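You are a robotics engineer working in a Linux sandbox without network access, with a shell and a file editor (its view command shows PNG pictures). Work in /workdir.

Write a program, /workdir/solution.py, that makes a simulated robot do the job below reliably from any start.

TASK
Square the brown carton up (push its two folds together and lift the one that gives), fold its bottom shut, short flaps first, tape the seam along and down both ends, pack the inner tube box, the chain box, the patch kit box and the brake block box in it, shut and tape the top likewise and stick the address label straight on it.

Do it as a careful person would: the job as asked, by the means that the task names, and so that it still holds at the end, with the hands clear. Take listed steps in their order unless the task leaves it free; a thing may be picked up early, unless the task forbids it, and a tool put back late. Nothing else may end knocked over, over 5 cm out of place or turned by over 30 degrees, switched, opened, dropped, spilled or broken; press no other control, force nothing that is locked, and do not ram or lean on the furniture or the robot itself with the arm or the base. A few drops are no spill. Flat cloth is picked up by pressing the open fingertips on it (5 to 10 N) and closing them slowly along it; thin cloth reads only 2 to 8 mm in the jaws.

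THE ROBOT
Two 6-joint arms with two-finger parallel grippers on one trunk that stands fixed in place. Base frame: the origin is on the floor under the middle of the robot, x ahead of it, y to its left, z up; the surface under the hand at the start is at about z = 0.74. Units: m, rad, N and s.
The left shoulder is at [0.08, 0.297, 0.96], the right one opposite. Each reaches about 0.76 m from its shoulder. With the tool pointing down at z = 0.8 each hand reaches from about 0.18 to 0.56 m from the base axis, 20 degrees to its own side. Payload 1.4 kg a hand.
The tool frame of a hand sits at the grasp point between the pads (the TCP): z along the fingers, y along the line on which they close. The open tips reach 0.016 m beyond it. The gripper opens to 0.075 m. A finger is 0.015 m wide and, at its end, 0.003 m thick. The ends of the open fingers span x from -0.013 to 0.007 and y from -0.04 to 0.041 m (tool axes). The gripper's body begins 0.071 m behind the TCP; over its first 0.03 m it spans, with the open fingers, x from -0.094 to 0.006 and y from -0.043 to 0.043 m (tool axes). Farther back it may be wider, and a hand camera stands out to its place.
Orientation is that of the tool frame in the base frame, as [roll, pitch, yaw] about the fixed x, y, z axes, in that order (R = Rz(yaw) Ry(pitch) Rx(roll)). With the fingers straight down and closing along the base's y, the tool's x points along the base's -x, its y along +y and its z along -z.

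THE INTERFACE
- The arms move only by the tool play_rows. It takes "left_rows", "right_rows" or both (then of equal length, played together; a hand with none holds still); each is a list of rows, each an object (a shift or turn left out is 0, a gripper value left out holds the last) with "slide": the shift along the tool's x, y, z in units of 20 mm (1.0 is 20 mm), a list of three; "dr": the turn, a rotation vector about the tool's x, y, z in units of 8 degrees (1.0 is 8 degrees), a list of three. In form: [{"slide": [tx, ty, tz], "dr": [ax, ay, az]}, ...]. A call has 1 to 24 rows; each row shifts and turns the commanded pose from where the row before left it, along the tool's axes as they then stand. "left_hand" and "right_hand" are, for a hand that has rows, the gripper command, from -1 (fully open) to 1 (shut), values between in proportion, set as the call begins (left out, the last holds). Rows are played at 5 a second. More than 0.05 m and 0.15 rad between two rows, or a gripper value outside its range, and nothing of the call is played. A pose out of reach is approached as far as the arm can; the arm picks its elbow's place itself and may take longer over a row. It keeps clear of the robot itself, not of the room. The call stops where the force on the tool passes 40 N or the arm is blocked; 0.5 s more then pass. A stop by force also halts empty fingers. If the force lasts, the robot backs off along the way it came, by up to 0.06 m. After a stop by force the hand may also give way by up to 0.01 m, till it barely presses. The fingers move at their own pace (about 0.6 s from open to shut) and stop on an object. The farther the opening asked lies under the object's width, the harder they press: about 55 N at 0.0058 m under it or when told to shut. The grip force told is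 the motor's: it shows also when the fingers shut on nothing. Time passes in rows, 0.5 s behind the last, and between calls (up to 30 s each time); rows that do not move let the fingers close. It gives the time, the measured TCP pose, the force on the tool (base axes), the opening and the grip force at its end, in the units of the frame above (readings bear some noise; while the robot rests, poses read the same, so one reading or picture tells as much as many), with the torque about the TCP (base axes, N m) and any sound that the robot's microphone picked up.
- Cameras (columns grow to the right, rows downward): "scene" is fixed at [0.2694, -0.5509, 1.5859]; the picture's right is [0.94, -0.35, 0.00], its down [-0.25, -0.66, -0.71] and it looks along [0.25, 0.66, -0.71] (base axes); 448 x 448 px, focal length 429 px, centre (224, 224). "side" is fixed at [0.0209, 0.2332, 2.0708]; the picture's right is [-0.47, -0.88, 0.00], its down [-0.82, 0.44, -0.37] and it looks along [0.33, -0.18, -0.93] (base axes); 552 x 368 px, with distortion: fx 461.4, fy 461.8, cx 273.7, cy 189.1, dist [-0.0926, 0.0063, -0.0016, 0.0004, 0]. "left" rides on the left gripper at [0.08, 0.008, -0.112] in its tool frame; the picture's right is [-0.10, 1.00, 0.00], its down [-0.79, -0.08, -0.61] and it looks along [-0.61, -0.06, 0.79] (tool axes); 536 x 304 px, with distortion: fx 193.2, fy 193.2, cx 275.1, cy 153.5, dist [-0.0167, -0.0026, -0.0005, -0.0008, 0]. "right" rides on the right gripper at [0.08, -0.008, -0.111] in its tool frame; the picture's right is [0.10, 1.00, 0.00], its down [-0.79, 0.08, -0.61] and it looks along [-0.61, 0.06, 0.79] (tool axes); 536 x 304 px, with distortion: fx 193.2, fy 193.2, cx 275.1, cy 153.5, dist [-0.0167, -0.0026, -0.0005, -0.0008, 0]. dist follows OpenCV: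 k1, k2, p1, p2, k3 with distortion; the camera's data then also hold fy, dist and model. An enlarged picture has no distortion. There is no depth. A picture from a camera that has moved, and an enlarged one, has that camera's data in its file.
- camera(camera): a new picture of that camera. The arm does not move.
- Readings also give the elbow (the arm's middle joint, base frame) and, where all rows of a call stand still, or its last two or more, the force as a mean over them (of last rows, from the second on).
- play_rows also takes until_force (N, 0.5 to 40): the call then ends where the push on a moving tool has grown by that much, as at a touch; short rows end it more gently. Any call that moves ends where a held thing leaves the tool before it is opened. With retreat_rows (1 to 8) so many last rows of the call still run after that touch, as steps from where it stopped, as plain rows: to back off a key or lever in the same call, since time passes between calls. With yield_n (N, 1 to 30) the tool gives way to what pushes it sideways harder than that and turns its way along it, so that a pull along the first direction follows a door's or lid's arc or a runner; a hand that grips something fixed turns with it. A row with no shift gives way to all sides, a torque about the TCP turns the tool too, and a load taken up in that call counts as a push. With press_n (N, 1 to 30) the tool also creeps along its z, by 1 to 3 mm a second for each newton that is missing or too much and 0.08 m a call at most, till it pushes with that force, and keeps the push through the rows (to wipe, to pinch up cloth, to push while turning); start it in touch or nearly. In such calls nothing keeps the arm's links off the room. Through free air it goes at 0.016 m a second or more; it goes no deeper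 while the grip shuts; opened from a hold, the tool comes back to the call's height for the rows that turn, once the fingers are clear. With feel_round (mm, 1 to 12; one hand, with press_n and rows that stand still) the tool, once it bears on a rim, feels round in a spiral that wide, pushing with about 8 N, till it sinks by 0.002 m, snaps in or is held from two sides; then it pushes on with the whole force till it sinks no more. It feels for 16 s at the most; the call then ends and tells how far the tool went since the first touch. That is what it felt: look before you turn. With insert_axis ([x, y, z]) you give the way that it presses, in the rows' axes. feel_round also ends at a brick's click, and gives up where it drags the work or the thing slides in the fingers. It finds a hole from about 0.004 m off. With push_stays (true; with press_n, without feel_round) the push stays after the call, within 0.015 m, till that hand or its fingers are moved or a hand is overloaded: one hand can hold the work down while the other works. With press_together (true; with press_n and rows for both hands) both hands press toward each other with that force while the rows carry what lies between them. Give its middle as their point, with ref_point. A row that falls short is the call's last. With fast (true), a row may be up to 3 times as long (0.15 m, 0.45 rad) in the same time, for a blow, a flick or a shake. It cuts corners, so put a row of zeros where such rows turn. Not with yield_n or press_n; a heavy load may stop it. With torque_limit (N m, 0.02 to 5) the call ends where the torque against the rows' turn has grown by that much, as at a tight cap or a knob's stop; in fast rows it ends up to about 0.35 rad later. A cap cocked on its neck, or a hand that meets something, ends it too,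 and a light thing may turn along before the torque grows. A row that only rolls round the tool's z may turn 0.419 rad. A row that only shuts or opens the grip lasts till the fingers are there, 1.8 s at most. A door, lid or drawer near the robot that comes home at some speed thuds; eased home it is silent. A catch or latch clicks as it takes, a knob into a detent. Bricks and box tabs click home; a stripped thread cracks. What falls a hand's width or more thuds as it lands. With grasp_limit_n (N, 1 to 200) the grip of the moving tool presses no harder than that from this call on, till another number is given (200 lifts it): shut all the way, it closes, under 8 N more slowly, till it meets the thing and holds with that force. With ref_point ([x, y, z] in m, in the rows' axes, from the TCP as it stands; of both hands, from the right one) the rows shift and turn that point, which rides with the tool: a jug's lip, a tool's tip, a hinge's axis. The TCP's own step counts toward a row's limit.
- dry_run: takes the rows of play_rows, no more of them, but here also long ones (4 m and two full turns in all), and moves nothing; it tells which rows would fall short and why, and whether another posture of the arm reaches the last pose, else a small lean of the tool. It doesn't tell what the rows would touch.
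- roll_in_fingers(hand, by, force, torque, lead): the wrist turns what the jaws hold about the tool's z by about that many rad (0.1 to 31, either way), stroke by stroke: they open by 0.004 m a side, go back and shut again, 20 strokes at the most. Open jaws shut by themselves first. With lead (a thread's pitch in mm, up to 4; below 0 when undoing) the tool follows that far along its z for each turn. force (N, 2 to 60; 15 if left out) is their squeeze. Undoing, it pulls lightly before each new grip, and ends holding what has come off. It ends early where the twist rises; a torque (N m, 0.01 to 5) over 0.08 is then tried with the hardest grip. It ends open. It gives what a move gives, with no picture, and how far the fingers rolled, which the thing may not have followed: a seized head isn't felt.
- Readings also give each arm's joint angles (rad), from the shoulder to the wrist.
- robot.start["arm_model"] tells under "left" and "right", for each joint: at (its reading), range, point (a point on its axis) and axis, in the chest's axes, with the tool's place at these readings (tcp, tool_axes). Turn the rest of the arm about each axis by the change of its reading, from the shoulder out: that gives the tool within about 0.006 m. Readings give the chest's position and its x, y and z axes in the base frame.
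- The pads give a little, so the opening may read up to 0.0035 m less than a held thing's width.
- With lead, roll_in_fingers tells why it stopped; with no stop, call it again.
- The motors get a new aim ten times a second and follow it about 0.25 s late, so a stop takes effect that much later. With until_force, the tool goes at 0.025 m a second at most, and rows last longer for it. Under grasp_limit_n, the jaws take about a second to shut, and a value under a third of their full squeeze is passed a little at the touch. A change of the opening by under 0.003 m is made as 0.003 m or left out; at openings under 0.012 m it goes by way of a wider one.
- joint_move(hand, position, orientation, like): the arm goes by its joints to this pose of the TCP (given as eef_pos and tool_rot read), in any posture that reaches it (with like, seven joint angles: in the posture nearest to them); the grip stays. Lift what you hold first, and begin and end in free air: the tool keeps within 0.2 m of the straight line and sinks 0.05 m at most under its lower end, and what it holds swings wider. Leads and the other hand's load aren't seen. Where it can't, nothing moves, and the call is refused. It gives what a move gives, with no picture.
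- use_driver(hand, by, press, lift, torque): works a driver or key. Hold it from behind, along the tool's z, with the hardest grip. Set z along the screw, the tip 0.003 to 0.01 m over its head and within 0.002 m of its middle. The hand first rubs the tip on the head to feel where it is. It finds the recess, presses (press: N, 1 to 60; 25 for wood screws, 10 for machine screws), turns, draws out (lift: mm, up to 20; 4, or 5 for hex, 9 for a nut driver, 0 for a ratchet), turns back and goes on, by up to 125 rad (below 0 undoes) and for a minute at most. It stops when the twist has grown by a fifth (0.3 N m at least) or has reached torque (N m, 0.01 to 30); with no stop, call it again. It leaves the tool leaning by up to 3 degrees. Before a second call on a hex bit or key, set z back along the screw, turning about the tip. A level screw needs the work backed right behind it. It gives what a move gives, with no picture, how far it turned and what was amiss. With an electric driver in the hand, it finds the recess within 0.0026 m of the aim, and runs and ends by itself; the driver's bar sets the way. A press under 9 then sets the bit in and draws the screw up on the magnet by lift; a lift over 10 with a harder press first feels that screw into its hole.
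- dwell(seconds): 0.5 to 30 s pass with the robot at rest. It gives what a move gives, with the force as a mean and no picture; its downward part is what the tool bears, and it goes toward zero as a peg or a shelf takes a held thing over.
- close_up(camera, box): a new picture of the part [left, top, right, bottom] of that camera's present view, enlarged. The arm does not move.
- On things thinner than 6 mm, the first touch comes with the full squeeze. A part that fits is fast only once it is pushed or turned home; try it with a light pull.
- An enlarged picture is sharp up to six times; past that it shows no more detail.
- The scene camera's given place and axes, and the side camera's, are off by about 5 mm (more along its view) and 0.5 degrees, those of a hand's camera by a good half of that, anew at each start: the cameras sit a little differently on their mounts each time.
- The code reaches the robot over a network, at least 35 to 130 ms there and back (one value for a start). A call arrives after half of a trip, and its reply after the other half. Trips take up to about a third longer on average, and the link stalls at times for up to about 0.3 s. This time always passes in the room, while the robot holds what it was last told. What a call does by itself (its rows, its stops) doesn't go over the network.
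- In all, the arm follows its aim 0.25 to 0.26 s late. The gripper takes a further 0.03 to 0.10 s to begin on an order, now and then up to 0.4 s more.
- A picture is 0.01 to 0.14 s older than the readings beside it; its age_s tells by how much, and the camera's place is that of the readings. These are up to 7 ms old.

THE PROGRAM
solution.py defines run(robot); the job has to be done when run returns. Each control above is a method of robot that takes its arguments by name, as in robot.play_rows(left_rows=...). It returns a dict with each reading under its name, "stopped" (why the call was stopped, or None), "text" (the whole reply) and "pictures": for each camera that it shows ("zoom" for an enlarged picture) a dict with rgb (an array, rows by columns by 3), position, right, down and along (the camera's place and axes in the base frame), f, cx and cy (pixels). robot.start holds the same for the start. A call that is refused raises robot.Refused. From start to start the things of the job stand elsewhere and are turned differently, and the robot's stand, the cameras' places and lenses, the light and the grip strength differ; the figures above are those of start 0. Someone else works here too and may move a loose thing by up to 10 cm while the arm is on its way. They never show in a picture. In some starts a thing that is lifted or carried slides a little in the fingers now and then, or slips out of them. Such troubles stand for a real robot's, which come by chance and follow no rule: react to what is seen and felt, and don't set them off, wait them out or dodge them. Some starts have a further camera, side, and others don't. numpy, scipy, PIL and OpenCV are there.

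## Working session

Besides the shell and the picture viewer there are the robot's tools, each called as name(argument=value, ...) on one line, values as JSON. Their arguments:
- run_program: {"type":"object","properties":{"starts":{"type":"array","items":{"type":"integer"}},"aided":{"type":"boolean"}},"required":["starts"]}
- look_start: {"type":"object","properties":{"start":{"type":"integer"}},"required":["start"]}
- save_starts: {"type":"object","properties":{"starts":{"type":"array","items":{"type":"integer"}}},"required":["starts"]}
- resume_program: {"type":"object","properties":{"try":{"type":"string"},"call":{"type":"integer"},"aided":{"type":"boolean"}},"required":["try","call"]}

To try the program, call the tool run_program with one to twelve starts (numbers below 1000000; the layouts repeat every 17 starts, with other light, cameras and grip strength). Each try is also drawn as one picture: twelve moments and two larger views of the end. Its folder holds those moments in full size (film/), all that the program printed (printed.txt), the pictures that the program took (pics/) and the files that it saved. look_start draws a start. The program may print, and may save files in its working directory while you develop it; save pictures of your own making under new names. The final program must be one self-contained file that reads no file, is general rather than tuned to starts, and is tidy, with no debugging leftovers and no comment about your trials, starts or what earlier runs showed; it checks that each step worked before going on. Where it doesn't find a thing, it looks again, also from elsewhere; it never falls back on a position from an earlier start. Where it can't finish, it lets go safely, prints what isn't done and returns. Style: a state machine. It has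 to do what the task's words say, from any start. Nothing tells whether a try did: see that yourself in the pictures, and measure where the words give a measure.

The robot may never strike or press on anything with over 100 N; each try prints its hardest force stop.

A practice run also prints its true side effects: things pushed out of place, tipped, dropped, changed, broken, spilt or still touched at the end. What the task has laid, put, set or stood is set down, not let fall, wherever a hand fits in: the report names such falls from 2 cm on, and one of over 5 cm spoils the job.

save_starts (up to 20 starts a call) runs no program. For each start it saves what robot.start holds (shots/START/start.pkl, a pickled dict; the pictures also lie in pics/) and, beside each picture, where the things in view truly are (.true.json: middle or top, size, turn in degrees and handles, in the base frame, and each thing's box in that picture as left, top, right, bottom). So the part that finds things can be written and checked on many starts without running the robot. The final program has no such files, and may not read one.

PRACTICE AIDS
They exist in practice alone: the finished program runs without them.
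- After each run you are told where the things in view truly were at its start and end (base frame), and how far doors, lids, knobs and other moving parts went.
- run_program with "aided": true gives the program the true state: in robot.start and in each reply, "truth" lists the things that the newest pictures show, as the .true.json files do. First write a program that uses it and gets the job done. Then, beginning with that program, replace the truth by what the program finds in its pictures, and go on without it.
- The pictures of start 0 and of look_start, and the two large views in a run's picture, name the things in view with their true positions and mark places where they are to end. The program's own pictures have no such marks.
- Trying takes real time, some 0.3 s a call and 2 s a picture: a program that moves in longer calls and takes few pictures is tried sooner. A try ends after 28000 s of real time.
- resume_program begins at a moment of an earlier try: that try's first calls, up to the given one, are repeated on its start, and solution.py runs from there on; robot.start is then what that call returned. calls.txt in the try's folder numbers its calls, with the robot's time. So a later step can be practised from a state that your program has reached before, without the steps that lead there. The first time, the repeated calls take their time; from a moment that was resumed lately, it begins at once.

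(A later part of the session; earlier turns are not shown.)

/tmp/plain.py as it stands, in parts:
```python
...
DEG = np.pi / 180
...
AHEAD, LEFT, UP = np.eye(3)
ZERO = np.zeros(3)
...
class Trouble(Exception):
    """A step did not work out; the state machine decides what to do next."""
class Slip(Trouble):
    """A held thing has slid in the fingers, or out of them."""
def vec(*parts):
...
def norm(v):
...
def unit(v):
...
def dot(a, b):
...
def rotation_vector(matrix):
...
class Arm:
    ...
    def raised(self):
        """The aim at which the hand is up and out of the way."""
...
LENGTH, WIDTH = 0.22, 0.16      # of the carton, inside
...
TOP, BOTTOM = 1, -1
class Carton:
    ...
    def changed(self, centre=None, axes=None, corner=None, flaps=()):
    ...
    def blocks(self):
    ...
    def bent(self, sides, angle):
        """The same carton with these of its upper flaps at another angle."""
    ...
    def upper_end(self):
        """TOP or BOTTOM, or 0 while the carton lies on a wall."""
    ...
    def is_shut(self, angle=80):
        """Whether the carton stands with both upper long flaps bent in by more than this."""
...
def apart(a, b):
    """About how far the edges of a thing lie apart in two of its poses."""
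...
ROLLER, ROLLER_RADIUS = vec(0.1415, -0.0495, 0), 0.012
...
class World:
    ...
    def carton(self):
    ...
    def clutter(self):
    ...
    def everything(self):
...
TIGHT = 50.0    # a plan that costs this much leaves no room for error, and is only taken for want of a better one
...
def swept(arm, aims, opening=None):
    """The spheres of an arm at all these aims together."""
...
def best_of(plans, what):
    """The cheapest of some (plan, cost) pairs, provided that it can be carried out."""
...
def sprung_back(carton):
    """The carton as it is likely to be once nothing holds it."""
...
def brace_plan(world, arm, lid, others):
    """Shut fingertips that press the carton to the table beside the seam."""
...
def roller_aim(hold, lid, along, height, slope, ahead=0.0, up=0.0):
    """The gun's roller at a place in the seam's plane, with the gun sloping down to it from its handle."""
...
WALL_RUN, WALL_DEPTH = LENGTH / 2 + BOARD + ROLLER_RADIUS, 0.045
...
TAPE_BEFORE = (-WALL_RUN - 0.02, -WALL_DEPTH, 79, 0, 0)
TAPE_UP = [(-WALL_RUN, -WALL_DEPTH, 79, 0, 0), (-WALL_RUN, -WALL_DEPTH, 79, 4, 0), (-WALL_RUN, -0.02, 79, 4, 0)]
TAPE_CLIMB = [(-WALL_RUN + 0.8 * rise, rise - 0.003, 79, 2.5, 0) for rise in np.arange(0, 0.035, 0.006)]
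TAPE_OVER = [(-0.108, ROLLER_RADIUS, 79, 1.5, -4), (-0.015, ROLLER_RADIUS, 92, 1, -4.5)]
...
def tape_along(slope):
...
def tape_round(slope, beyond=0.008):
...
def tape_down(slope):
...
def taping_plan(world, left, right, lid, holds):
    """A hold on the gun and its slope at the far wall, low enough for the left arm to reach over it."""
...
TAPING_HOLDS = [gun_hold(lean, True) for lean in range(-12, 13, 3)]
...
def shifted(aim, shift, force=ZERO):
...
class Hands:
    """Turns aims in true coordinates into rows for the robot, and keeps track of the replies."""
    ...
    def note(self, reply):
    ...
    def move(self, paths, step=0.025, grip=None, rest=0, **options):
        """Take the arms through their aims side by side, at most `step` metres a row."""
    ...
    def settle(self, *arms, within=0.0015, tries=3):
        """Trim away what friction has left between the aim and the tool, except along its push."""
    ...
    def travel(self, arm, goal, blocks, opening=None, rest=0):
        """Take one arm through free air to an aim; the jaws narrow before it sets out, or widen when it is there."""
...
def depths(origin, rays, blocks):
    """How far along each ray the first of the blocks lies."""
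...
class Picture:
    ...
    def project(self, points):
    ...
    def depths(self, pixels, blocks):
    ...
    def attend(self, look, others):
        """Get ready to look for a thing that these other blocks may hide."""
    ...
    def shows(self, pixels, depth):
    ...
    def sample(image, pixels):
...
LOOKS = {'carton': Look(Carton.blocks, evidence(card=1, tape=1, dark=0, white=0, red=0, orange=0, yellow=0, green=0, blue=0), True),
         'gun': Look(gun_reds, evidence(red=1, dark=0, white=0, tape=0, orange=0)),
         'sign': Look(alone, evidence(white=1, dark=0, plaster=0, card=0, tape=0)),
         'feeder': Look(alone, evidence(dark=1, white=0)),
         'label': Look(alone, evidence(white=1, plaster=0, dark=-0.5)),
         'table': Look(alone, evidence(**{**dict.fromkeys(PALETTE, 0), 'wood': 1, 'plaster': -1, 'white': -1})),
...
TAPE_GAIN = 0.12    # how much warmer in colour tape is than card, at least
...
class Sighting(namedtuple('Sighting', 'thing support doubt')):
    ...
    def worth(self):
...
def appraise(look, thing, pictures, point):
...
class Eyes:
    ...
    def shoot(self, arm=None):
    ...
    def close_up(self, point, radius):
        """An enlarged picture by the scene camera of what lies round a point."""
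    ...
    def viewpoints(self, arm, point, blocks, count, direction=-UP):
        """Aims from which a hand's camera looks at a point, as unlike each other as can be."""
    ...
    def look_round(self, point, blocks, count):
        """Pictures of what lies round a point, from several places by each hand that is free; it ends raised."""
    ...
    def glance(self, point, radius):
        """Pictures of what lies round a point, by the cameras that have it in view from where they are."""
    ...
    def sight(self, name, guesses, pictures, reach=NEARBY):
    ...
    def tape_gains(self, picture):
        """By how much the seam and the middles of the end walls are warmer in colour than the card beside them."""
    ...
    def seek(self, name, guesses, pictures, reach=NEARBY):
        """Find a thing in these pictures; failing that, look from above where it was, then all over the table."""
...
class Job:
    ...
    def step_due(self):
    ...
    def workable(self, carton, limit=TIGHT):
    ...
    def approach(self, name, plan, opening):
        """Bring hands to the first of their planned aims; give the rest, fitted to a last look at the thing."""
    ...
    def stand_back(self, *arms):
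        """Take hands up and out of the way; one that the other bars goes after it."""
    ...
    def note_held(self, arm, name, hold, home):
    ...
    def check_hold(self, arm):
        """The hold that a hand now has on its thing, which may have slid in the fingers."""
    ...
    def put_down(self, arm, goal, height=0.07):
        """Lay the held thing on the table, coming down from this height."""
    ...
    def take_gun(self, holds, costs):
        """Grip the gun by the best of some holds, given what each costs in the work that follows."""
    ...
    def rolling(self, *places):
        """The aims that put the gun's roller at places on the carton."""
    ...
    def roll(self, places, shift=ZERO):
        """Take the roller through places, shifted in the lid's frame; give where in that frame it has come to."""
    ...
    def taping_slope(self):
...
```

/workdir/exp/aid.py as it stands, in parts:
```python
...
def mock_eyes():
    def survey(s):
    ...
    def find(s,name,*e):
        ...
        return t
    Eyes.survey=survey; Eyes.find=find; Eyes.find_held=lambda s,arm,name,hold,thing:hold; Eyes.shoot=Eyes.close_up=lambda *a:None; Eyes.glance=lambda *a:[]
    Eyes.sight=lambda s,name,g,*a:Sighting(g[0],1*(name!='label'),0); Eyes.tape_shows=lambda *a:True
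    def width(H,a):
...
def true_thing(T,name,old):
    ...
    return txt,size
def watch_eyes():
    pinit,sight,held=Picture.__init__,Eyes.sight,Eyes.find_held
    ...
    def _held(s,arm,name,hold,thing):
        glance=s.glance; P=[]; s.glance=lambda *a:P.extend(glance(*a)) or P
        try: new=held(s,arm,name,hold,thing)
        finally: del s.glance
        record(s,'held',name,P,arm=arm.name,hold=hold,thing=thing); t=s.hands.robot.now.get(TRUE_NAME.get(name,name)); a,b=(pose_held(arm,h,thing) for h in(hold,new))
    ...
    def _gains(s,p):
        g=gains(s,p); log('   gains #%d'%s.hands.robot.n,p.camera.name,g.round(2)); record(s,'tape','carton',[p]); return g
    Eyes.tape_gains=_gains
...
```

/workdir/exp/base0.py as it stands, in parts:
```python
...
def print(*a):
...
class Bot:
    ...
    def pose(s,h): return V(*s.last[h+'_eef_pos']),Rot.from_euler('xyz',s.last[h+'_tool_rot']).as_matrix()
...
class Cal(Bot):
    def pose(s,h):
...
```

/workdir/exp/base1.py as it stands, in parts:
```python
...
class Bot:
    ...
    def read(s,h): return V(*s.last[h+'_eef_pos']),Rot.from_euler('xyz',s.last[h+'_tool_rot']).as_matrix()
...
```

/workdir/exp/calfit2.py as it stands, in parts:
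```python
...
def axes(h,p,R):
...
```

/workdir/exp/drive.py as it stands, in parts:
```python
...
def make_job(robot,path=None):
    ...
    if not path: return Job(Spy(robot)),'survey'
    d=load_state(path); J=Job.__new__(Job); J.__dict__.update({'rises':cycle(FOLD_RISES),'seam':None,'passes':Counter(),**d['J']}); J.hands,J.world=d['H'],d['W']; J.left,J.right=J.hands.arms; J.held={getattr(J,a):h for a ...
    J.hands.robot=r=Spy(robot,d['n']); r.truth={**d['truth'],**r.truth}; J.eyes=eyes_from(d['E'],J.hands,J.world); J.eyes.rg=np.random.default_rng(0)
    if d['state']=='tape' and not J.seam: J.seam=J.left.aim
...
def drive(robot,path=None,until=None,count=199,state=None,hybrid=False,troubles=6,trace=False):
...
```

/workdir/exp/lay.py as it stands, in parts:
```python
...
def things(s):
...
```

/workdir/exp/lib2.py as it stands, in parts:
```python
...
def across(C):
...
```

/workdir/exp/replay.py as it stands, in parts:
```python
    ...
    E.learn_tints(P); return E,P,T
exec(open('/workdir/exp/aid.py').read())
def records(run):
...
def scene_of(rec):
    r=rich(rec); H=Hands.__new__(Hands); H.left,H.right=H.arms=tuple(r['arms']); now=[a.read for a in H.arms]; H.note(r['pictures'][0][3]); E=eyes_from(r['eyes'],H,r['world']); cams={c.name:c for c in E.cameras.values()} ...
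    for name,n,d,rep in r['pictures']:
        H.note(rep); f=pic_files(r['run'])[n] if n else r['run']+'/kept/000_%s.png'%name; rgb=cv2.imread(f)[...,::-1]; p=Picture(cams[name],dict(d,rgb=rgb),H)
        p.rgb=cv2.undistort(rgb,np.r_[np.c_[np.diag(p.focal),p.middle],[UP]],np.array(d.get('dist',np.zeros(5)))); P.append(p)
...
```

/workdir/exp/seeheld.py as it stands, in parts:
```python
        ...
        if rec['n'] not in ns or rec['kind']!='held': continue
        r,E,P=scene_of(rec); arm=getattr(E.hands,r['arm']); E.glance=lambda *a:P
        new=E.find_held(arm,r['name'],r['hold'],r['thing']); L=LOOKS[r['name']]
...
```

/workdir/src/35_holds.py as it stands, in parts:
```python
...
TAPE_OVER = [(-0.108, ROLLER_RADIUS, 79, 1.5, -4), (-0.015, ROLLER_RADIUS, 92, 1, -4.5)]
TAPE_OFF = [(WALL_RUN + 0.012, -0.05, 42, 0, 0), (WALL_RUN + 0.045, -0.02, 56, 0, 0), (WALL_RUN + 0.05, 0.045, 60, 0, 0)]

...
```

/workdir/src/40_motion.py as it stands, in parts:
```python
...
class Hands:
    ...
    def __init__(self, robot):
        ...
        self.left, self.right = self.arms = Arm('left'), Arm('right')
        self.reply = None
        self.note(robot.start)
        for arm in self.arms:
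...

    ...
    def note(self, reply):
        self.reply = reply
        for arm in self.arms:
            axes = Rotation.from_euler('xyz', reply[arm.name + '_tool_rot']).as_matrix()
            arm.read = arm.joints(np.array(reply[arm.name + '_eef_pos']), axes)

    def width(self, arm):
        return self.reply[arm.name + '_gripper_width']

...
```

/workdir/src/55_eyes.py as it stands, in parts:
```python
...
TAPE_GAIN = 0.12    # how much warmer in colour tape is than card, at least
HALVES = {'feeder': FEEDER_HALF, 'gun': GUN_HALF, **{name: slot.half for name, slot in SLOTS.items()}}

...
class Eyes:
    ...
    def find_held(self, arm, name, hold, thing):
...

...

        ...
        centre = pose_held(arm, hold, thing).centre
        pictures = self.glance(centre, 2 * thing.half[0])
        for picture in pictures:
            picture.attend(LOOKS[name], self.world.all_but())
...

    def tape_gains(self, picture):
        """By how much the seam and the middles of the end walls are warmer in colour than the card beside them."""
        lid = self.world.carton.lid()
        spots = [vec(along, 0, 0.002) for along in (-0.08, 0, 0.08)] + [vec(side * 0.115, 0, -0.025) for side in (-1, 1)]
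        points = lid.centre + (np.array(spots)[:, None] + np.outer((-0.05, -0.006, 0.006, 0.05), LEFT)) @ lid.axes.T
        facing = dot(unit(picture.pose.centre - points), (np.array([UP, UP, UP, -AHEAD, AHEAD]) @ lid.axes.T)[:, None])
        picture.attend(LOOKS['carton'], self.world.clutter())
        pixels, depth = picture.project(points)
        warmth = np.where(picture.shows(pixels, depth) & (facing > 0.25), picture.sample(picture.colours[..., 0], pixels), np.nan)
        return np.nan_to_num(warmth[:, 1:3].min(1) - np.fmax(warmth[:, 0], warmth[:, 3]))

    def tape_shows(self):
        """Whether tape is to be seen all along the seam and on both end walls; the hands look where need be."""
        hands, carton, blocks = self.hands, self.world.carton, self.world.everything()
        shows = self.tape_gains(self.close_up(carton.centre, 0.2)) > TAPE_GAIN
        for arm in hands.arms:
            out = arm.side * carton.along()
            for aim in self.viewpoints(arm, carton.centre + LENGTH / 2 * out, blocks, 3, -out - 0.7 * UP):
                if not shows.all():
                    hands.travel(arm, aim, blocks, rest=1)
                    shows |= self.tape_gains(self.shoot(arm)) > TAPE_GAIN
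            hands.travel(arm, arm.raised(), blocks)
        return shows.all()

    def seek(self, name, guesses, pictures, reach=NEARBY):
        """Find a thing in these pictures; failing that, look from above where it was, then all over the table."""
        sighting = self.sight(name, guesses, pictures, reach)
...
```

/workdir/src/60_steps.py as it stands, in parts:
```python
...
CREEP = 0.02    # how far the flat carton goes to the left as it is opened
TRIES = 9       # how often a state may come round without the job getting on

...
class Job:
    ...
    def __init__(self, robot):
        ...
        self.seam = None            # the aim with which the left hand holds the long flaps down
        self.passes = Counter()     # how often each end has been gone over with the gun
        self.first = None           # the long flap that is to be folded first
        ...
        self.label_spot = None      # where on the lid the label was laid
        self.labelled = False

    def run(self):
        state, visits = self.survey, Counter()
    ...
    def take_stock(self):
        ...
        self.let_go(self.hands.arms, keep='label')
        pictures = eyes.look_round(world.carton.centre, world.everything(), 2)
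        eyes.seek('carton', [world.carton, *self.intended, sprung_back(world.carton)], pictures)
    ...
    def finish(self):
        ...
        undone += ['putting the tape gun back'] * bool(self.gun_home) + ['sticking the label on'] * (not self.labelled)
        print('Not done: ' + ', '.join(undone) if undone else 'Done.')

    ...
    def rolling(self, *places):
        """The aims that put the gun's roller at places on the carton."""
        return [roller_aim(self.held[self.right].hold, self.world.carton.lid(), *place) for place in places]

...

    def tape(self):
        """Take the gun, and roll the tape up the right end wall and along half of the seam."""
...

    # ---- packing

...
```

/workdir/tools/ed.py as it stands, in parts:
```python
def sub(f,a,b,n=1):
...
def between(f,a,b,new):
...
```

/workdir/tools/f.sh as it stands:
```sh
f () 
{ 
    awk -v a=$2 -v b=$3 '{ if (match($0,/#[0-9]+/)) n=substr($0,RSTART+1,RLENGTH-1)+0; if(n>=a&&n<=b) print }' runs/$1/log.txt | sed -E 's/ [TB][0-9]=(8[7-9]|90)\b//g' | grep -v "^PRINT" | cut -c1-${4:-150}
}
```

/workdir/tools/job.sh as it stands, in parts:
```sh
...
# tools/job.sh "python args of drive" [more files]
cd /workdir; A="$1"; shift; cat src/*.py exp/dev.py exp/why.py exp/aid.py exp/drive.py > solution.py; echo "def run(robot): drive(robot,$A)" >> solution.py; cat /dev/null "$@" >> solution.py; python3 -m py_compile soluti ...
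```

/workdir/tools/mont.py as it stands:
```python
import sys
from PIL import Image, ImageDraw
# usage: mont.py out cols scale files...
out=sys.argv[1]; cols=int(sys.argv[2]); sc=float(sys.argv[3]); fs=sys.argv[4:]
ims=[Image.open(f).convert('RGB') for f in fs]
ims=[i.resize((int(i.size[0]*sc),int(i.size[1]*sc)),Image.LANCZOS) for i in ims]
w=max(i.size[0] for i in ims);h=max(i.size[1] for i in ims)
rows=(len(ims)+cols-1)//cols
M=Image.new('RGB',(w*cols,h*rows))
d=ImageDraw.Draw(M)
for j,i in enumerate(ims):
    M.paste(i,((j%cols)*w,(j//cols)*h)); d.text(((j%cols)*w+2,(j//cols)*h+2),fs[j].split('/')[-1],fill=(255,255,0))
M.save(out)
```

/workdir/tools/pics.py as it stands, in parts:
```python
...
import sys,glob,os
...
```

```bash
cd /workdir; cat > /tmp/t.py <<'EOF'
exec(open('/workdir/exp/replay.py').read())
L=LOOKS['carton']
for run in sys.argv[1:]:
  for rec in records(run):
    if rec['kind']=='sight' and rec['name']=='carton' and rec['who'] in('check_tape','take_stock','carry','tape','tape_far_end','hold_seam','take_label','lay_label','press_label'):
        r,E,P=scene_of(rec); t=true_thing(r['truth'],'carton',r['guesses'][0])
        if not t or not t.is_shut(35): continue
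        s=E.sight('carton',r['guesses'],P,*r['args'])
        if apart(s.thing,t)>.015: continue
        c=s.thing.bent(range(4),90); e=c.upper_end(); w=[appraise(L,c.bent(k,53),P,c.centre).worth() for k in([],[1],[3],[1,3])]
        print(run[-3:],r['n'],r['who'][:9],''.join(p.camera.name[0] for p in P),'%.0f %.0f'%(t.flaps[1,e],t.flaps[3,e]),((vec(*w[1:])-w[0])/len(P)*100).round())
EOF
OMP_NUM_THREADS=1 python3 /tmp/t.py 107_start106 > /tmp/a.txt & OMP_NUM_THREADS=1 python3 /tmp/t.py 107_start104 107_start107 > /tmp/b.txt; wait; cat /tmp/a.txt /tmp/b.txt | grep -v " 90 90 " | cut -c5-; echo shut; cat /tmp/a.txt /tmp/b.txt | grep " 90 90 " | sed -E 's/.* ([slr]+) 90 90/\1/; s/\.//g; s/ +/ /g' | tr '\n' ' '
```

```text
775 tape_far_ s 89 90 [-2. -7. -9.]
782 tape_far_ sl 53 90 [ 6. -4.  2.]
813 check_tap sl 52 53 [-0.  2.  2.]
853 check_tap lslrsrs 52 90 [2. 0. 2.]
870 take_stoc lslrsrs 52 52 [5. 2. 7.]
938 take_stoc lslrsrs 52 90 [4. 2. 6.]
947 carry slr 52 53 [3. 3. 7.]
953 carry slr 52 52 [4. 4. 9.]
1046 tape_far_ sl 53 90 [10. -5.  6.]
1076 check_tap s 53 53 [-0.  2.  1.]
1126 carry slr 90 53 [-1. 11.  8.]
1133 carry slr 90 52 [2. 1. 3.]
1142 check_tap s 52 52 [-1.  1.  0.]
1194 hold_seam sl 50 53 [-0. -0. -1.]
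1215 tape sl 50 53 [-0. -0. -1.]
1278 tape sl 50 52 [-0. -0. -1.]
1327 check_tap s 51 53 [2. 1. 3.]
1378 carry slr 52 44 [12.  5. 16.]
1386 carry slr 52 90 [ 4.  7. 11.]
1393 carry slr 52 90 [ 4.  5. 10.]
1397 check_tap sl 52 44 [-0.  3.  2.]
1450 hold_seam sl 53 90 [-2. -0. -3.]
1470 tape sl 53 90 [-2.  1. -1.]
1483 tape_far_ s 40 90 [-2. -6. -8.]
1493 tape_far_ sl 46 90 [ 5. -2.  3.]
1542 check_tap sl 53 51 [1. 6. 7.]
1589 carry slr 53 41 [ 1. -3. -2.]
1597 carry slr 53 41 [3. 2. 5.]
1604 carry slr 52 90 [4. 2. 6.]
1608 check_tap sl 52 41 [-0. -2. -2.]
1665 take_stoc lslrsrs 48 53 [1. 2. 3.]
1671 carry slr 48 53 [3. 0. 4.]
1677 carry slr 48 52 [5. 2. 7.]
1713 take_stoc lslrsrs 53 48 [3. 3. 7.]
shut
slr [-6 -1 -6] sl [-2 -1 -3] sl [-2 0 -1] sl [ -2 -16 -18] slr [-2 -1 -3] slr [-2 -5 -7] slr [-0 -4 -4] sl [-1 -1 -2] slr [-1 -1 -1] slr [-1 -4 -4] sl [-1 -1 -2] s [-2 -6 -8] slr [-0 1 1] slr [-1 -2 -3] sl [-1 -1 -2] sl [-1 -3 -5] sl [-18 -3 -22] sl [-1 -5 -7] sl [-1 -4 -5] sl [ 3 -2 0] slr [-16 -2 -17] slr [-17 -2 -18] slr [-13 -2 -15] slr [ -7 -5 -11] sl [-3 -5 -8] sl [-0 2 1] sl [ -6 -14 -20] slr [-3 -3 -6] slr [-2 -4 -5] slr [-1 -5 -6] sl [-2 -1 -4] sl [-1 -4 -5] sl [-17 -5 -22] sl [ -5 -6 -11] sl [ -5 -7 -12] sl [ 3 -7 -3] slr [-13 -2 -15] slr [ -8 -3 -11] slr [-4 -5 -9] slr [-7 -2 -9] sl [ -7 -3 -10] sl [-5 1 -4] sl [ -8 -17 -24] lslrsrs [ -4 -10 -14] slr [-3 -3 -6] slr [-2 -3 -5] slr [-1 -4 -5] sl [-2 -4 -6] sl [-2 -7 -9] sl [-17 -8 -25] sl [ -3 -10 -14] sl [-2 -7 -9] sl [ 0 -4 -4] slr [-15 -6 -20] slr [-18 -6 -24] slr [-2 -7 -9] 
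```

```bash
cd /workdir; cat > /tmp/t.py <<'EOF'
exec(open('/workdir/exp/replay.py').read())
L=LOOKS['carton']
def rim_shows(pictures,carton,side):
    flap=carton.flap(side,carton.upper_end())
    rim=np.array([(0,y,1,0,1,0) for y in np.linspace(-.9,.9,10)]+[(0,y,z,0,0,1) for y in(-1,1) for z in np.linspace(-.2,.9,5)])
    points,ways=flap.centre+(rim[:,:3]*flap.half)@flap.axes.T,rim[:,3:]@flap.axes.T; out=[]
    for p in pictures:
        pixels,depth=p.project(points); ok=p.shows(pixels,depth)&(depth<p.depths(pixels,carton.blocks())+.006)
        along=unit(p.project(points+1e-3*ways)[0]-pixels+1e-9); across=along[:,::-1]*vec(1,-1)*np.maximum(.001*p.focal[0]/depth,.7)[:,None]
        lines=pixels[:,None]+np.arange(-6,7)[:,None]*across[:,None]
        v=np.mean([p.sample(p.colours[...,2],lines+k*along[:,None]) for k in(-1.5,0,1.5)],0); w=np.mean([p.sample(p.colours[...,0],lines+k*along[:,None]) for k in(-1.5,0,1.5)],0)-p.camera.tint[0]
        step=np.abs(v[:,3:]-v[:,:-3]).max(1)+np.abs(np.minimum(w[:,3:],.05)-np.minimum(w[:,:-3],.05)).max(1)
        out+=list(((step>.15)&(w.max(1)<.2))[ok])
    return np.sum(out)/(len(out)+5)
for run in sys.argv[1:]:
  for rec in records(run):
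    if rec['kind']=='sight' and rec['name']=='carton' and rec['who'] in('check_tape','take_stock','carry','tape','tape_far_end','hold_seam','fold_long_flaps'):
        r,E,P=scene_of(rec); t=true_thing(r['truth'],'carton',r['guesses'][0])
        if not t or not t.is_shut(35): continue
        s=E.sight('carton',r['guesses'],P,*r['args'])
        if apart(s.thing,t)>.015: continue
        c=s.thing.bent(range(4),90); e=c.upper_end()
        for k in(1,3):
            sc=[(rim_shows(P,c.bent([k],a),k),a) for a in range(38,68,3)]
            print('%.2f %d'%max(sc),'true %.0f'%t.flaps[k,e],run[-3:],r['n'],r['who'][:9],''.join(p.camera.name[0] for p in P),k)
EOF
OMP_NUM_THREADS=1 python3 /tmp/t.py 107_start106 > /tmp/a.txt & OMP_NUM_THREADS=1 python3 /tmp/t.py 107_start104 107_start107 > /tmp/b.txt; wait; cat /tmp/a.txt /tmp/b.txt | grep -v "true \(89\|90\)" | sort | head -14;  cat /tmp/a.txt /tmp/b.txt | grep -vc "true \(89\|90\)"; echo shut; cat /tmp/a.txt /tmp/b.txt | grep "true \(89\|90\)" | sort -r | head -14; cat /tmp/a.txt /tmp/b.txt | awk '$4<70 && ($2-$4>6||$4-$2>6)' | head
```

```text
0.39 38 true 77 106 1692 fold_long slr 1
0.42 41 true 40 106 1483 tape_far_ s 1
0.68 59 true 50 106 1278 tape sl 1
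0.68 65 true 66 106 1742 fold_long slr 3
0.70 65 true 52 106 853 check_tap lslrsrs 1
0.72 50 true 52 106 1378 carry slr 1
0.72 50 true 53 106 1194 hold_seam sl 3
0.72 53 true 53 106 1046 tape_far_ sl 1
0.72 56 true 53 106 782 tape_far_ sl 1
0.73 53 true 52 106 1278 tape sl 3
0.73 53 true 53 106 1215 tape sl 3
0.74 44 true 50 106 1215 tape sl 1
0.75 50 true 66 106 1692 fold_long slr 3
0.75 56 true 52 106 1677 carry slr 3
67
shut
0.92 53 true 90 106 938 take_stoc lslrsrs 3
0.90 47 true 90 106 1386 carry slr 3
0.86 44 true 90 106 1393 carry slr 3
0.85 53 true 90 106 1133 carry slr 1
0.85 41 true 90 106 1604 carry slr 3
0.82 62 true 90 106 1139 carry slr 1
0.81 65 true 90 106 260 hold_seam slr 1
0.78 50 true 90 106 853 check_tap lslrsrs 3
0.78 50 true 90 106 1139 carry slr 3
0.76 50 true 90 107 253 hold_seam slr 3
0.76 41 true 90 107 710 hold_seam slr 1
0.69 53 true 90 106 761 tape sl 3
0.69 47 true 90 106 743 hold_seam slr 3
0.68 65 true 90 106 1757 hold_seam slr 3
0.70 65 true 52 106 853 check_tap lslrsrs 1
0.83 56 true 65 106 967 fold_long slr 3
0.76 65 true 53 106 1076 check_tap s 3
0.76 65 true 52 106 1142 check_tap s 3
0.68 59 true 50 106 1278 tape sl 1
0.83 53 true 44 106 1378 carry slr 3
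0.75 50 true 66 106 1692 fold_long slr 3
```

```bash
cd /workdir; cat tools/ed.py; sed -n 1,30p src/00_head.py; sed -n 470,510p src/35_holds.py; sed -n 95,178p src/30_plan.py
```

```text
def sub(f,a,b,n=1):
    import glob
    f=glob.glob('/workdir/src/%s*'%f)[0] if f.isdigit() else '/workdir/'+f
    s=open(f).read(); assert a in s,(f,a); assert n!=1 or s.count(a)==1,('many',a); open(f,'w').write(s.replace(a,b))
def between(f,a,b,new):
    import glob
    f=glob.glob('/workdir/src/%s*'%f)[0] if f.isdigit() else '/workdir/'+f
    s=open(f).read(); i=s.index(a); j=s.index(b,i+1) if b else len(s); open(f,'w').write(s[:i]+new+s[j:])
"""Squares up, folds, tapes, packs and labels a carton with two soft-jointed arms.

The file has five layers: arm geometry, models of the things on the table, posture
planning and motion, vision, and the state machine that does the job.
"""
from collections import Counter, namedtuple
from contextlib import suppress
from copy import copy
from functools import lru_cache
from itertools import cycle

import cv2
import numpy as np
from scipy.ndimage import maximum_filter1d
from scipy.spatial.transform import Rotation

DEG = np.pi / 180
TABLE = 0.74
AHEAD, LEFT, UP = np.eye(3)
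ZERO = np.zeros(3)
DOWN = np.diag([-1.0, 1.0, -1.0])


class Trouble(Exception):
    """A step did not work out; the state machine decides what to do next."""


class Slip(Trouble):
    """A held thing has slid in the fingers, or out of them."""

def dab_plan(world, arm, label, along, others=None):
    """Shut fingertips that come down on a part of the label, press it and lift off."""
    point = label.centre + along * label.axes[:, 0]
    return choose(arm, [Stage(touch_aims(point + above * UP, -UP, STEEP, force), world.around(), 2 * (1 + STEEP[:, 2, 2]), others)
                        for above, force in ((0.03, 0), (0, 0), (0, 6), (0, 0), (0.03, 0))], 0, rigid=True)


def laying_plan(world, arms, carton, hold):
    """The way on which the left hand lays the label, with room for the right one to hold it down."""
    (left, right), label = map(copy, arms), label_place(carton)
    left.unload()
    way = [label_aim(label, hold, *place) for place in LABEL_DOWN + LABEL_AWAY]
    blocks = world.around() + [block._replace(margin=-0.005) for block in carton.bent(range(4), 90).blocks()]
    return way, way_cost(left, way, blocks, 0) + dab_plan(world, right, label, 0.035, swept(left, way[4:5], 0))[1]


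def peeling_plan(world, arms, carton):
    """A hold with which the label can also be laid, and the way that takes it off the feeder."""
    label, options = world.things['label'], []
    blocks = [TABLE_TOP, world.things['feeder']._replace(margin=-0.008)] + world.all_but('label', 'feeder', 'carton')
    pitch, rise = grid((10, 15, 20, 25, 30, 35), (27, 50, 75))
    for slant in range(-30, 31, 10):
        places = (-0.035, 0), (0, 0), (-0.11 * np.cos(rise * DEG), 0.11 * np.sin(rise * DEG))
        way, cost = choose(arms[0], [Stage(label_aim(label, label_hold(slant), *place, pitch), blocks + carton.blocks(),
                                           np.abs(pitch - 25) / 20 + rise / 100) for place in places], 0.02, rigid=True)
        options.append(((label_hold(slant), way), cost + abs(slant - 10) / 20))
    return search(options, lambda option: (option, laying_plan(world, arms, carton, option[0])[1]), 3)


def can_work(world, arms, carton, boxes, shut, limit):
    """Whether the work that is left to do on the standing carton can be done where it stands."""
    (left, right), carton = arms, carton.squared().bent(range(4), 0)
    steps = [lambda name=name: slot_costs(world, packer_of(arms, name), carton, name).min() for name in boxes]
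    if shut and 'label' in world.things:
        steps += [lambda: peeling_plan(world, arms, carton.bent(range(4), 90))[1]]
    if not shut:
        steps += [lambda: taping_plan(world, left, right, carton.lid(), TAPING_HOLDS)[1],
                  lambda: min(shutting_cost(world, left, right, carton, first) for first in LONG_SIDES)]
    return all(step() < limit for step in steps)

def way_cost(arm, aims, blocks, opening=None, others=None):
    costs = posture_costs(arm, Stage(stack(aims), blocks, 0, others), opening)[1]
    return costs.max() + costs.mean()


def choose(arm, stages, opening=None, rigid=False):
    """The cheapest smooth run of aims, one from each stage (if rigid, the same one), and its cost."""
    solved = [posture_costs(arm, stage, opening) for stage in stages]
    if rigid:
        costs = np.array(np.broadcast_arrays(*(cost for _, cost in solved)))
        total = costs.max(0) + costs.mean(0)
        return [pick(stage.aims, total.argmin()) for stage in stages], total.min()
    kept = [np.argsort(cost)[:400] for _, cost in solved]
    total, came_from = solved[0][1][kept[0]], []
    for i in range(1, len(stages)):
        before, after = solved[i - 1][0][kept[i - 1]], solved[i][0][kept[i]]
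        change = dot(before, before)[:, None] - 2 * before @ after.T + dot(after, after)
        options = total[:, None] + 3 * change + 6 * change ** 2
        came_from.append(options.argmin(0))
        total = options.min(0) + solved[i][1][kept[i]]
    route = [total.argmin()]
    for links in came_from[::-1]:
        route.insert(0, links[route[0]])
    return [pick(stage.aims, keep[i]) for stage, keep, i in zip(stages, kept, route)], total.min()


def cheapest(plans):
    return min(plans, key=lambda pair: pair[1])


def best_of(plans, what):
    """The cheapest of some (plan, cost) pairs, provided that it can be carried out."""
    plan, cost = cheapest(plans)
    if cost >= UNFIT:
        raise Trouble(f'no posture serves to {what}')
    return plan


def search(options, rate, enough, most=30):
    """Rate (option, cost) pairs further, cheapest first, until one adds little enough; give the best pair."""
    best = (None, np.inf)
    for option, cost in sorted(options, key=lambda pair: pair[1])[:most]:
        if best[1] <= cost + enough or best[0] and cost >= UNFIT:
            break
        plan, more = rate(option)
        best = cheapest([best, (plan, cost + more)])
    return best


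def find_route(arm, start, goal, blocks, others):
    """Joint vectors that lead through free air from one posture to another."""
    def room(q):
        return room_of(arm, q, q - arm.offset, blocks, others)

    def free(a, b, count=13):
        """Whether the straight way in joint space keeps its distance; less will do near an end that has less."""
        a, b = np.broadcast_arrays(a, b)
        part = np.linspace(0, 1, count)
        gaps = room(a[..., None, :] + (b - a)[..., None, :] * part[:, None])
        span = norm((b - a) * LEVERS)[..., None]
        needed = [np.maximum(gap + 0.06 * away, np.minimum(gap + 0.3 * away, 0.004)) - 0.002
                  for gap, away in ((gaps[..., :1], span * part), (gaps[..., -1:], span * (1 - part)))]
        return np.all(gaps >= np.minimum(0.012, np.minimum(*needed)), -1)

    def routes():
        yield [goal]
        random = np.random.default_rng(0)
        for spread in (0.03, 0.07, 0.14, 0.22):
            stops = start + (goal - start) * random.beta(0.6, 0.6, (500, 1)) + random.normal(0, spread, (500, 6)) / LEVERS
            stops = stops[joint_slack(arm.reading_for(stops)) > 0.1]
            stops = stops[(room(stops) > 0.02) & (stops[:, 1:4].sum(1) > 0.3)][:150]
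            stops = stops[np.argsort(norm((stops - start) * LEVERS) + norm((stops - goal) * LEVERS))]
            from_start, to_goal = free(start, stops), free(stops, goal)
            yield from ([stop, goal] for stop in stops[from_start & to_goal])
            for first in stops[from_start][:12]:
                yield from ([first, second, goal] for second in stops[to_goal][:25][free(first, stops[to_goal][:25])][:3])

    for route in routes():
        if all(free(a, b, 3 + int(norm((b - a) * LEVERS) / 0.003)) for a, b in zip([start] + route, route)):
            return route
    raise Trouble(f'the {arm.name} arm has no free way')
```

```bash
cd /workdir; cp -r src src_107; cd tools; python3 - <<'EOF'
from ed import *
sub('40',"""        self.reply = None
        self.note(robot.start)""","""        self.reply, self.sounds = None, ''
        self.note(robot.start)""")
sub('40',"""        self.reply = reply
        for arm""","""        self.reply = reply
        self.sounds += reply['text'].partition('heard:')[2].partition('\\n')[0]
        for arm""")
sub('40',"""    def width(self, arm):""","""    def listen(self):
        \"\"\"What has been heard since this was last asked.\"\"\"
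        sounds, self.sounds = self.sounds, ''
        return sounds

    def width(self, arm):""")
sub('35',"""TAPE_OFF = """,""" TAPE_BACK = [(-0.015, 0.035, 92, 0, 0), (-WALL_RUN - 0.02, 0.035, 79, 0, 0)]
TAPE_OFF = """.lstrip())
sub('60',"""TRIES = 9 """,""" TRACKS = (0, 0.007, -0.007)     # how far beside the seam the roller is aimed, in turn, until the tape takes
TRIES = 9 """.lstrip())
sub('60',"""        self.passes = Counter() """,""" 
        self.track = 0              # how far beside the seam the roller is aimed
        self.passes = Counter() """[2:])
sub('60',"""        self.labelled = False
""","""        self.labelled = False
        self.doubts = []            # what has been left although it was not seen to be right
""")
sub('60',"""        print('Not done: ' + ', '.join(undone) if undone else 'Done.')""","""        print('Not done: ' + ', '.join(undone + self.doubts) if undone + self.doubts else 'Done.')""")
sub('60',"""        return [roller_aim(self.held[self.right].hold, self.world.carton.lid(), *place) for place in places]""",
"""        lid = self.world.carton.lid()
        lid = lid._replace(centre=lid.centre + self.track * lid.axes[:, 1])
        return [roller_aim(self.held[self.right].hold, lid, *place) for place in places]""")
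between('60',"    def tape(self):","    # ---- packing",'''    def start_tape(self, track):
        """Roll up the right end wall and along half of the seam; tell by the sound whether the tape took."""
        hands, self.track = self.hands, track
        hands.move({self.right: self.rolling(TAPE_BEFORE)}, step=0.012)
        hands.settle(self.right)
        hands.listen()
        wall = self.roll(TAPE_UP)[0]
        if abs(wall + WALL_RUN) > 0.015:
            raise Trouble('the roller did not meet the end wall')
        if 'rip' not in hands.listen():
            return False
        if not any(self.roll([place])[0] > wall + 0.016 for place in TAPE_CLIMB) or self.roll(TAPE_OVER)[0] < -0.04:
            raise Trouble('the roller did not get over the edge')
        sounds = hands.listen()
        if 'rip' in sounds and 'snap' not in sounds:
            return True
        self.roll(TAPE_BACK)
        return False

    def tape(self):
        """Take the gun and start the tape, while the left hand holds the seam."""
        hands, world, left, right = self.hands, self.world, self.left, self.right
        costs = vec(*[taping_plan(world, left, right, world.carton.lid(), [hold])[1] for hold in TAPING_HOLDS])
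        self.take_gun(TAPING_HOLDS, costs + 0.1 * np.minimum(maximum_filter1d(costs, 3), TIGHT))    # the hold may come out askew
        gripped = self.held[right]
        hands.move({right: shifted(right.aim, 0.08 * UP)}, step=0.015)
        self.approach('carton', lambda carton: {right: self.rolling(TAPE_BEFORE)}, None)
        if norm(rotation_vector(gripped.hold.axes.T @ self.check_hold(right).axes)) > 6 * DEG:
            raise Slip('the gun has turned in the fingers')
        self.note_held(right, *gripped)     # while nothing has slid, this is truer than what the picture tells
        self.taping_slope()
        if not any(map(self.start_tape, np.roll(TRACKS, -self.passes[world.carton.upper_end()]))):
            raise Trouble('the tape does not take')
        return self.tape_far_end

    def tape_far_end(self):
        """Roll on along the seam and down the left end wall, where the left hand braces the carton, and tear the tape off."""
        hands, world, left, right = self.hands, self.world, self.left, self.right
        carton, slope, self.seam = world.carton, self.taping_slope(), None
        hands.move({left: [shifted(left.aim, ZERO), shifted(left.aim, 0.03 * UP + 0.05 * carton.along())]}, step=0.012)
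        self.stand_back(left)
        seen = self.eyes.find('carton')
        if apart(seen, carton) > 0.02 or not seen.is_shut():
            raise Trouble('the carton did not stay shut and in its place')
        felt = np.clip(self.roll(tape_along(slope))[2] - ROLLER_RADIUS, -0.01, 0.008) * UP
        (over, brace), = self.approach('carton', lambda carton: {left: best_of([brace_plan(
            world, left, carton.lid(), swept(right, self.rolling(*tape_round(slope), *tape_down(slope))))], 'brace the carton')}, 0)
        hands.move({left: [shifted(brace, ZERO), brace]}, step=0.006)
        hands.listen()
        self.roll(tape_round(slope)[:1], felt)
        if 'rip' not in hands.listen():
            self.roll(tape_along(slope)[1:] + tape_round(slope)[:1], felt - 0.005 * UP)
        self.roll(tape_round(slope)[1:2], felt)
        if all(self.roll(tape_round(slope, beyond)[2:], felt)[2] > felt[2] - 0.005 for beyond in (0.008, 0.016, 0.026)):
            raise Trouble('the roller did not get over the edge')
        if self.roll(tape_down(slope), felt)[2] > felt[2] - 0.03:
            raise Trouble('the roller did not get down the end wall')
        self.passes[carton.upper_end()] += 1
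        hands.move({left: [shifted(brace, ZERO), over]}, step=0.01)
        self.stand_back(left)
        hands.move({right: self.rolling(*TAPE_OFF)}, step=0.015)
        self.put_down(right, self.held[right].home)
        return self.check_tape

    def check_tape(self):
        """See that the tape runs along the seam and down both end walls; else go over it again."""
        world, eyes = self.world, self.eyes
        self.stand_back(*self.hands.arms)
        carton = eyes.find('carton')
        shows = eyes.tape_shows()
        if shows[TAPE_FACES[:, 2] > 0].mean() < 0.15:
            world.things['carton'] = sprung_back(carton)
            eyes.find('carton')
            return self.step_due()
        if not shows.all():
            if self.passes[carton.upper_end()] < len(TRACKS):
                return self.hold_seam if self.workable(carton) else self.stand_up
            self.doubts.append('taping a seam without a gap')
        self.taped.add(carton.upper_end())
        world.things['carton'] = carton.bent(range(4), 90).changed(corner=90)
        return self.return_gun if TOP in self.taped else self.lay_on_side

''')
sub('60',"pictures = eyes.look_round(world.carton.centre, world.everything(), 2)","pictures = eyes.look_round(world.carton.centre, world.everything() + sprung_back(world.carton).blocks(), 2)")
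sub('55',"""HALVES = {""","""# The spots on the end walls and the seam where tape is looked for, in the lid's frame, and which way each faces.
TAPE_SPOTS = np.array([(along, 0, 0.002) for along in np.linspace(-0.103, 0.103, 21)]
                      + [(side * 0.115, 0, -depth) for side in (-1, 1) for depth in (0.01, 0.02, 0.03, 0.04)])
TAPE_FACES = np.array([UP if z > 0 else np.sign(x) * AHEAD for x, _, z in TAPE_SPOTS])
HALVES = {""")
between('55',"    def tape_gains(","    def seek(",'''    def tape_gains(self, picture):
        """By how much the spots that are to be taped are warmer in colour than the card beside them."""
        lid = self.world.carton.lid()
        points = lid.centre + (TAPE_SPOTS[:, None] + np.outer((-0.05, -0.008, 0.008, 0.05), LEFT)) @ lid.axes.T
        facing = dot(unit(picture.pose.centre - points), (TAPE_FACES @ lid.axes.T)[:, None])
        picture.attend(LOOKS['carton'], self.world.clutter())
        pixels, depth = picture.project(points)
        warmth = picture.sample(picture.colours[..., 0], pixels) - picture.camera.tint[0]
        warmth = np.where(picture.shows(pixels, depth) & (facing > 0.25), np.maximum(warmth, -0.05), np.nan)
        return np.nan_to_num(warmth[:, 1:3].min(1) - np.fmax(warmth[:, 0], warmth[:, 3]))

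    def tape_shows(self):
        """At which of its spots tape is to be seen; the hands look where need be, clear of flaps that may have risen."""
        hands, carton = self.hands, self.world.carton
        blocks = self.world.everything() + sprung_back(carton).blocks()
        shows = self.tape_gains(self.close_up(carton.centre, 0.2)) > TAPE_GAIN
        for arm in hands.arms:
            out = arm.side * carton.along()
            for aim in self.viewpoints(arm, carton.centre + LENGTH / 2 * out, blocks, 3, -out - 0.7 * UP):
                if not shows.all():
                    hands.travel(arm, aim, blocks, rest=1)
                    shows |= self.tape_gains(self.shoot(arm)) > TAPE_GAIN
            hands.travel(arm, arm.raised(), blocks)
        return shows

''')
sub('55',"""        pictures = self.glance(centre, 2 * thing.half[0])
""","""        pictures = [self.shoot(arm)] if name == 'gun' else self.glance(centre, 2 * thing.half[0])
""")
sub('exp/aid.py',"Eyes.tape_shows=lambda *a:True","Eyes.tape_shows=lambda *a:np.ones(len(TAPE_SPOTS),bool); Hands.listen=lambda s:'rip'")
sub('exp/aid.py',"""glance=s.glance; P=[]; s.glance=lambda *a:P.extend(glance(*a)) or P
        try: new=held(s,arm,name,hold,thing)
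        finally: del s.glance""","""shoot,cu=s.shoot,s.close_up; P=[]; s.shoot=lambda *a:P.append(shoot(*a)) or P[-1]; s.close_up=lambda *a:P.append(cu(*a)) or P[-1]
        try: new=held(s,arm,name,hold,thing)
        finally: del s.shoot,s.close_up""")
sub('exp/aid.py',"p.camera.name,g.round(2))","p.camera.name,gstr(g))")
sub('exp/aid.py',"def watch_eyes():","def gstr(g): return ''.join('.' if v==0 else '-' if v<TAPE_GAIN else str(min(9,int(v*10))) for v in g)\ndef watch_eyes():")
sub('exp/drive.py',"'seam':None,","'seam':None,'track':0,'doubts':[],")
sub('exp/drive.py',"J.hands.robot=r=Spy","J.hands.sounds=''; J.hands.robot=r=Spy")
sub('exp/replay.py',"H.note(r['pictures'][0][3])","H.sounds=''; H.note(dict(r['pictures'][0][3],text=''))")
sub('exp/replay.py',"        H.note(rep); f=pic","        H.note(dict(rep,text='')); f=pic")
sub('exp/seeheld.py',"E.glance=lambda *a:P","E.glance=lambda *a:P; E.shoot=lambda *a:P[-1]")
EOF
cd ..; cat > /tmp/t.py <<'EOF'
exec(open('/workdir/exp/replay.py').read())
for run in sys.argv[1:]:
  G=None
  for rec in records(run)+[dict(kind='')]:
    if rec['kind']=='tape':
        r,E,P=scene_of(rec); g=E.tape_gains(P[0]); G=g if G is None else np.maximum(G,g)
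    elif G is not None: print(run[-3:],r['n'],gstr(G)); G=None
EOF
OMP_NUM_THREADS=1 python3 /tmp/t.py 107_start104 107_start106 107_start107
```

```text
104 494 55555555555555555555455552111
104 1011 55555555555555555555555552222
106 352 44444444444465555555555554444
106 834 ..-----.....--.------.-55----
106 1098 ------.--...--..--.----55-..-
106 1163 --------...-....------..2-...
106 1346 -------.--1.----------.--..-3
106 1418 ----..----.----.-----...2--.-
106 1563 -------..-4..--------5444...2
106 1630 -------..............5555-.-.
106 1851 44444444444555555555555554444
107 369 55555555555555555554555553333
107 798 555556555555555555---55553343
```

```bash
cd /workdir; sed -i 's/np.maximum(warmth, -0.05), np.nan/np.maximum(warmth, -0.15), np.nan/' src/55_eyes.py; OMP_NUM_THREADS=1 python3 /tmp/t.py 107_start104 107_start106 107_start107; source tools/f.sh; f 107_start104 120 310 150 | grep -v "felt\| gun \[\|held gun"
```

```text
104 494 55555555555555555555555552111
104 1011 55555555555555555555655552222
106 352 44444444444465555555555554444
106 834 ..-----.....--.------.-55----
106 1098 ------.--...--..--.----55-..-
106 1163 --------...--...------..2-...
106 1346 -------.--1.----------.--..-3
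106 1418 ----..----.----.-----...2--.-
106 1563 -------..-4..--------5444...2
106 1630 -------..............5555-.-.
106 1851 44444444444555555555555554444
107 369 55555555555555555554555553333
107 798 555556555555555555---55553343
#126 squeeze_folds carton 0.401 -0.049 0.765 u97 z0.00 th15  | off 19 slr 5.47/0.18 2s -1 -1 +7 yaw+0.3 th-7  <<<<14
#132 squeeze_folds carton 0.400 -0.040 0.785 u98 z-0.00 th31  | off 10 slr 6.15/0.06 0s -1 -1 -0 yaw-0.1 th-1  
=== #132 square_up t=234 cpu=43 
#140 square_up carton 0.400 -0.040 0.785 u98 z0.00 th31  | off 3 slr 5.93/0.05 0s -1 +1 +0 yaw+0.5 th-0  
#150 square_up carton 0.396 -0.037 0.823 u98 z-0.00 th83  | off 31 slr 7.23/0.07 0s -0 -1 +1 yaw-0.3 th-1 T0-5 T1+3 B2+5 B3-4 
=== #150 stand_up t=268 cpu=46 
#160 carry carton 0.359 -0.027 0.805 u91 z-0.00 th50  | off 18 slr 6.72/1.35 1s +44 -2 +22 yaw+3.0 th+33 T0-5 B2+6 T3-3 B3-4 <<<<66
#168 carry carton 0.359 -0.023 0.808 u91 z-0.00 th54 B3=-3 | off 16 slr 7.83/1.27 1s +45 +2 +19 yaw-1.4 th+27 T0-5 B0-4 B2+5 T3-4 <<<<53
#176 carry carton 0.359 -0.022 0.809 u91 z-0.00 th55 B3=-3 | off 19 slr 7.89/1.02 1s +54 +8 +12 yaw+2.3 th+11 T0-4 B0-5 T3-5 <<<<59
#184 carry carton 0.359 -0.022 0.809 u91 z-0.00 th55 B3=-3 | off 16 slr 7.33/0.83 1s +65 +11 +9 yaw+4.8 th+6 T0-3 B0-6 T2+5 <<<<73
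TROUBLE the carton does not stay where it was seen #184 ['stand_up:2243', 'carry:2202', 'approach:1971']
l [0.405 0.126 0.814] err [0 0 0] dq [-0.4 -0.5 -0.1  0.7  1.   0.1] F [-3.2  2.   2.3] w 0.0000
r [ 0.419 -0.153  0.826] err [-2  0 -1] dq [-0.3  1.  -0.4 -1.3  0.   0.6] F [-0.9 -2.6  1.7] w 0.0000
=== #184 take_stock t=308 cpu=53 
#204 take_stock carton 0.361 -0.019 0.811 u92 z0.00 th57 T0=-3 T2=6 B3=-3 | off 71 lslr 20.40/0.23 3s +0 -3 +4 yaw+0.1 th-1 T0+4 T1+3 T2-5 T3-5 
#204 take_stock inner tube box [0.245 0.469 0.761] -37 | off 1 lslr 2.14/0.01 0s -2 +6 +0 yaw-1.1 <<<<8
#204 take_stock chain box [0.33  0.348 0.755] 15 | off 6 lslr 2.25/0.42 0s -2 +9 +0 yaw-0.5 <<<<10
#204 take_stock patch kit box [0.356 0.247 0.752] -83 | off 2 lslr 3.53/0.31 0s -1 +1 +0 yaw-0.1 
#204 take_stock brake block box [0.225 0.283 0.755] -27 | off 5 lslr 2.33/0.47 0s -1 +5 +0 yaw+1.6 
=== #204 lay_gun_ready t=365 cpu=58 
=== #239 square_up t=403 cpu=60 
#248 square_up carton 0.361 -0.020 0.811 u91 z-0.00 th57  | off 4 slr 6.04/0.10 0s +1 -4 +7 yaw-0.1 th-2 T0+5 T1+5 T3-9 B3-7 <<<<9
#258 square_up carton 0.360 -0.013 0.823 u91 z0.00 th87 T3=-6 B3=-5 | off 3 slr 7.44/0.21 2s +1 -3 +8 yaw-0.4 th-1 T1+7 B1+5 B3-3 <<<<9
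=== #258 stand_up t=442 cpu=65 
#267 carry carton 0.360 -0.013 0.823 u91 z0.00 th87 T3=-8 | off 8 slr 7.68/0.37 1s -0 -8 +11 yaw+0.6 th-4 T1+5 B1+5 T2+4 B3-9 <<<<15
#274 carry carton 0.431 -0.081 0.823 u90 z0.00 th86 T3=-10 | off 194 slr 5.09/0.55 1s -18 -11 +14 yaw-1.2 th-1 B0-12 T1+4 B1+7 T2+4 B2+3 B3-8 <<<<27
TROUBLE the carton does not stand as it should #274 ['stand_up:2244']
l [0.397 0.058 0.869] err [-2  4 -1] dq [-0.2 -0.5  0.1  0.1  0.3  0.5] F [-0.7 -0.2 -0.4] w 0.0000
r [ 0.396 -0.223  0.873] err [-2  1  3] dq [-0.2  0.8 -0.6  0.8 -0.6 -0.8] F [-0.  -1.6  0.6] w 0.0000
=== #274 take_stock t=475 cpu=70 
#293 take_stock carton 0.431 -0.081 0.823 u90 z0.00 th86 B0=-12 T2=5 T3=-10 B3=-7 | off 20 lslr 23.13/0.92 3s -1 -12 +14 yaw-0.1 th-2 T0+6 B0+5 T1+11 
#293 take_stock inner tube box [0.244 0.47  0.761] -37 | off 0 lslr 2.97/0.01 0s -2 +7 +0 yaw-1.1 <<<<9
#293 take_stock chain box [0.329 0.354 0.755] -166 | off 320 lslr 1.61/0.46 1s -3 +15 +0 yaw-0.6 <<<<16
#293 take_stock patch kit box [0.355 0.249 0.752] -83 | off 3 lslr 1.26/0.01 0s -2 +3 +0 yaw+0.3 
#293 take_stock brake block box [0.224 0.282 0.755] -30 | off 6 lslr 0.98/0.21 1s -1 +4 +0 yaw-0.9 
=== #293 lay_gun_ready t=526 cpu=75 
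```

```bash
cd /workdir; sed -n 148,161p runs/107_start104/calls.txt | cut -c1-140; python3 tools/pics.py 107_start104 3 0.8 148 149 150 158 159 160 265 272 273
```

```text
148 267.8 s close_up
149 268.0 s camera
150 268.1 s camera
151 276.4 s play_rows
152 278.2 s play_rows
153 280.1 s play_rows
154 285.2 s play_rows
155 286.0 s play_rows
156 286.9 s play_rows
157 287.7 s play_rows
158 287.8 s close_up
159 287.9 s camera
160 288.1 s camera
161 290.2 s play_rows
```

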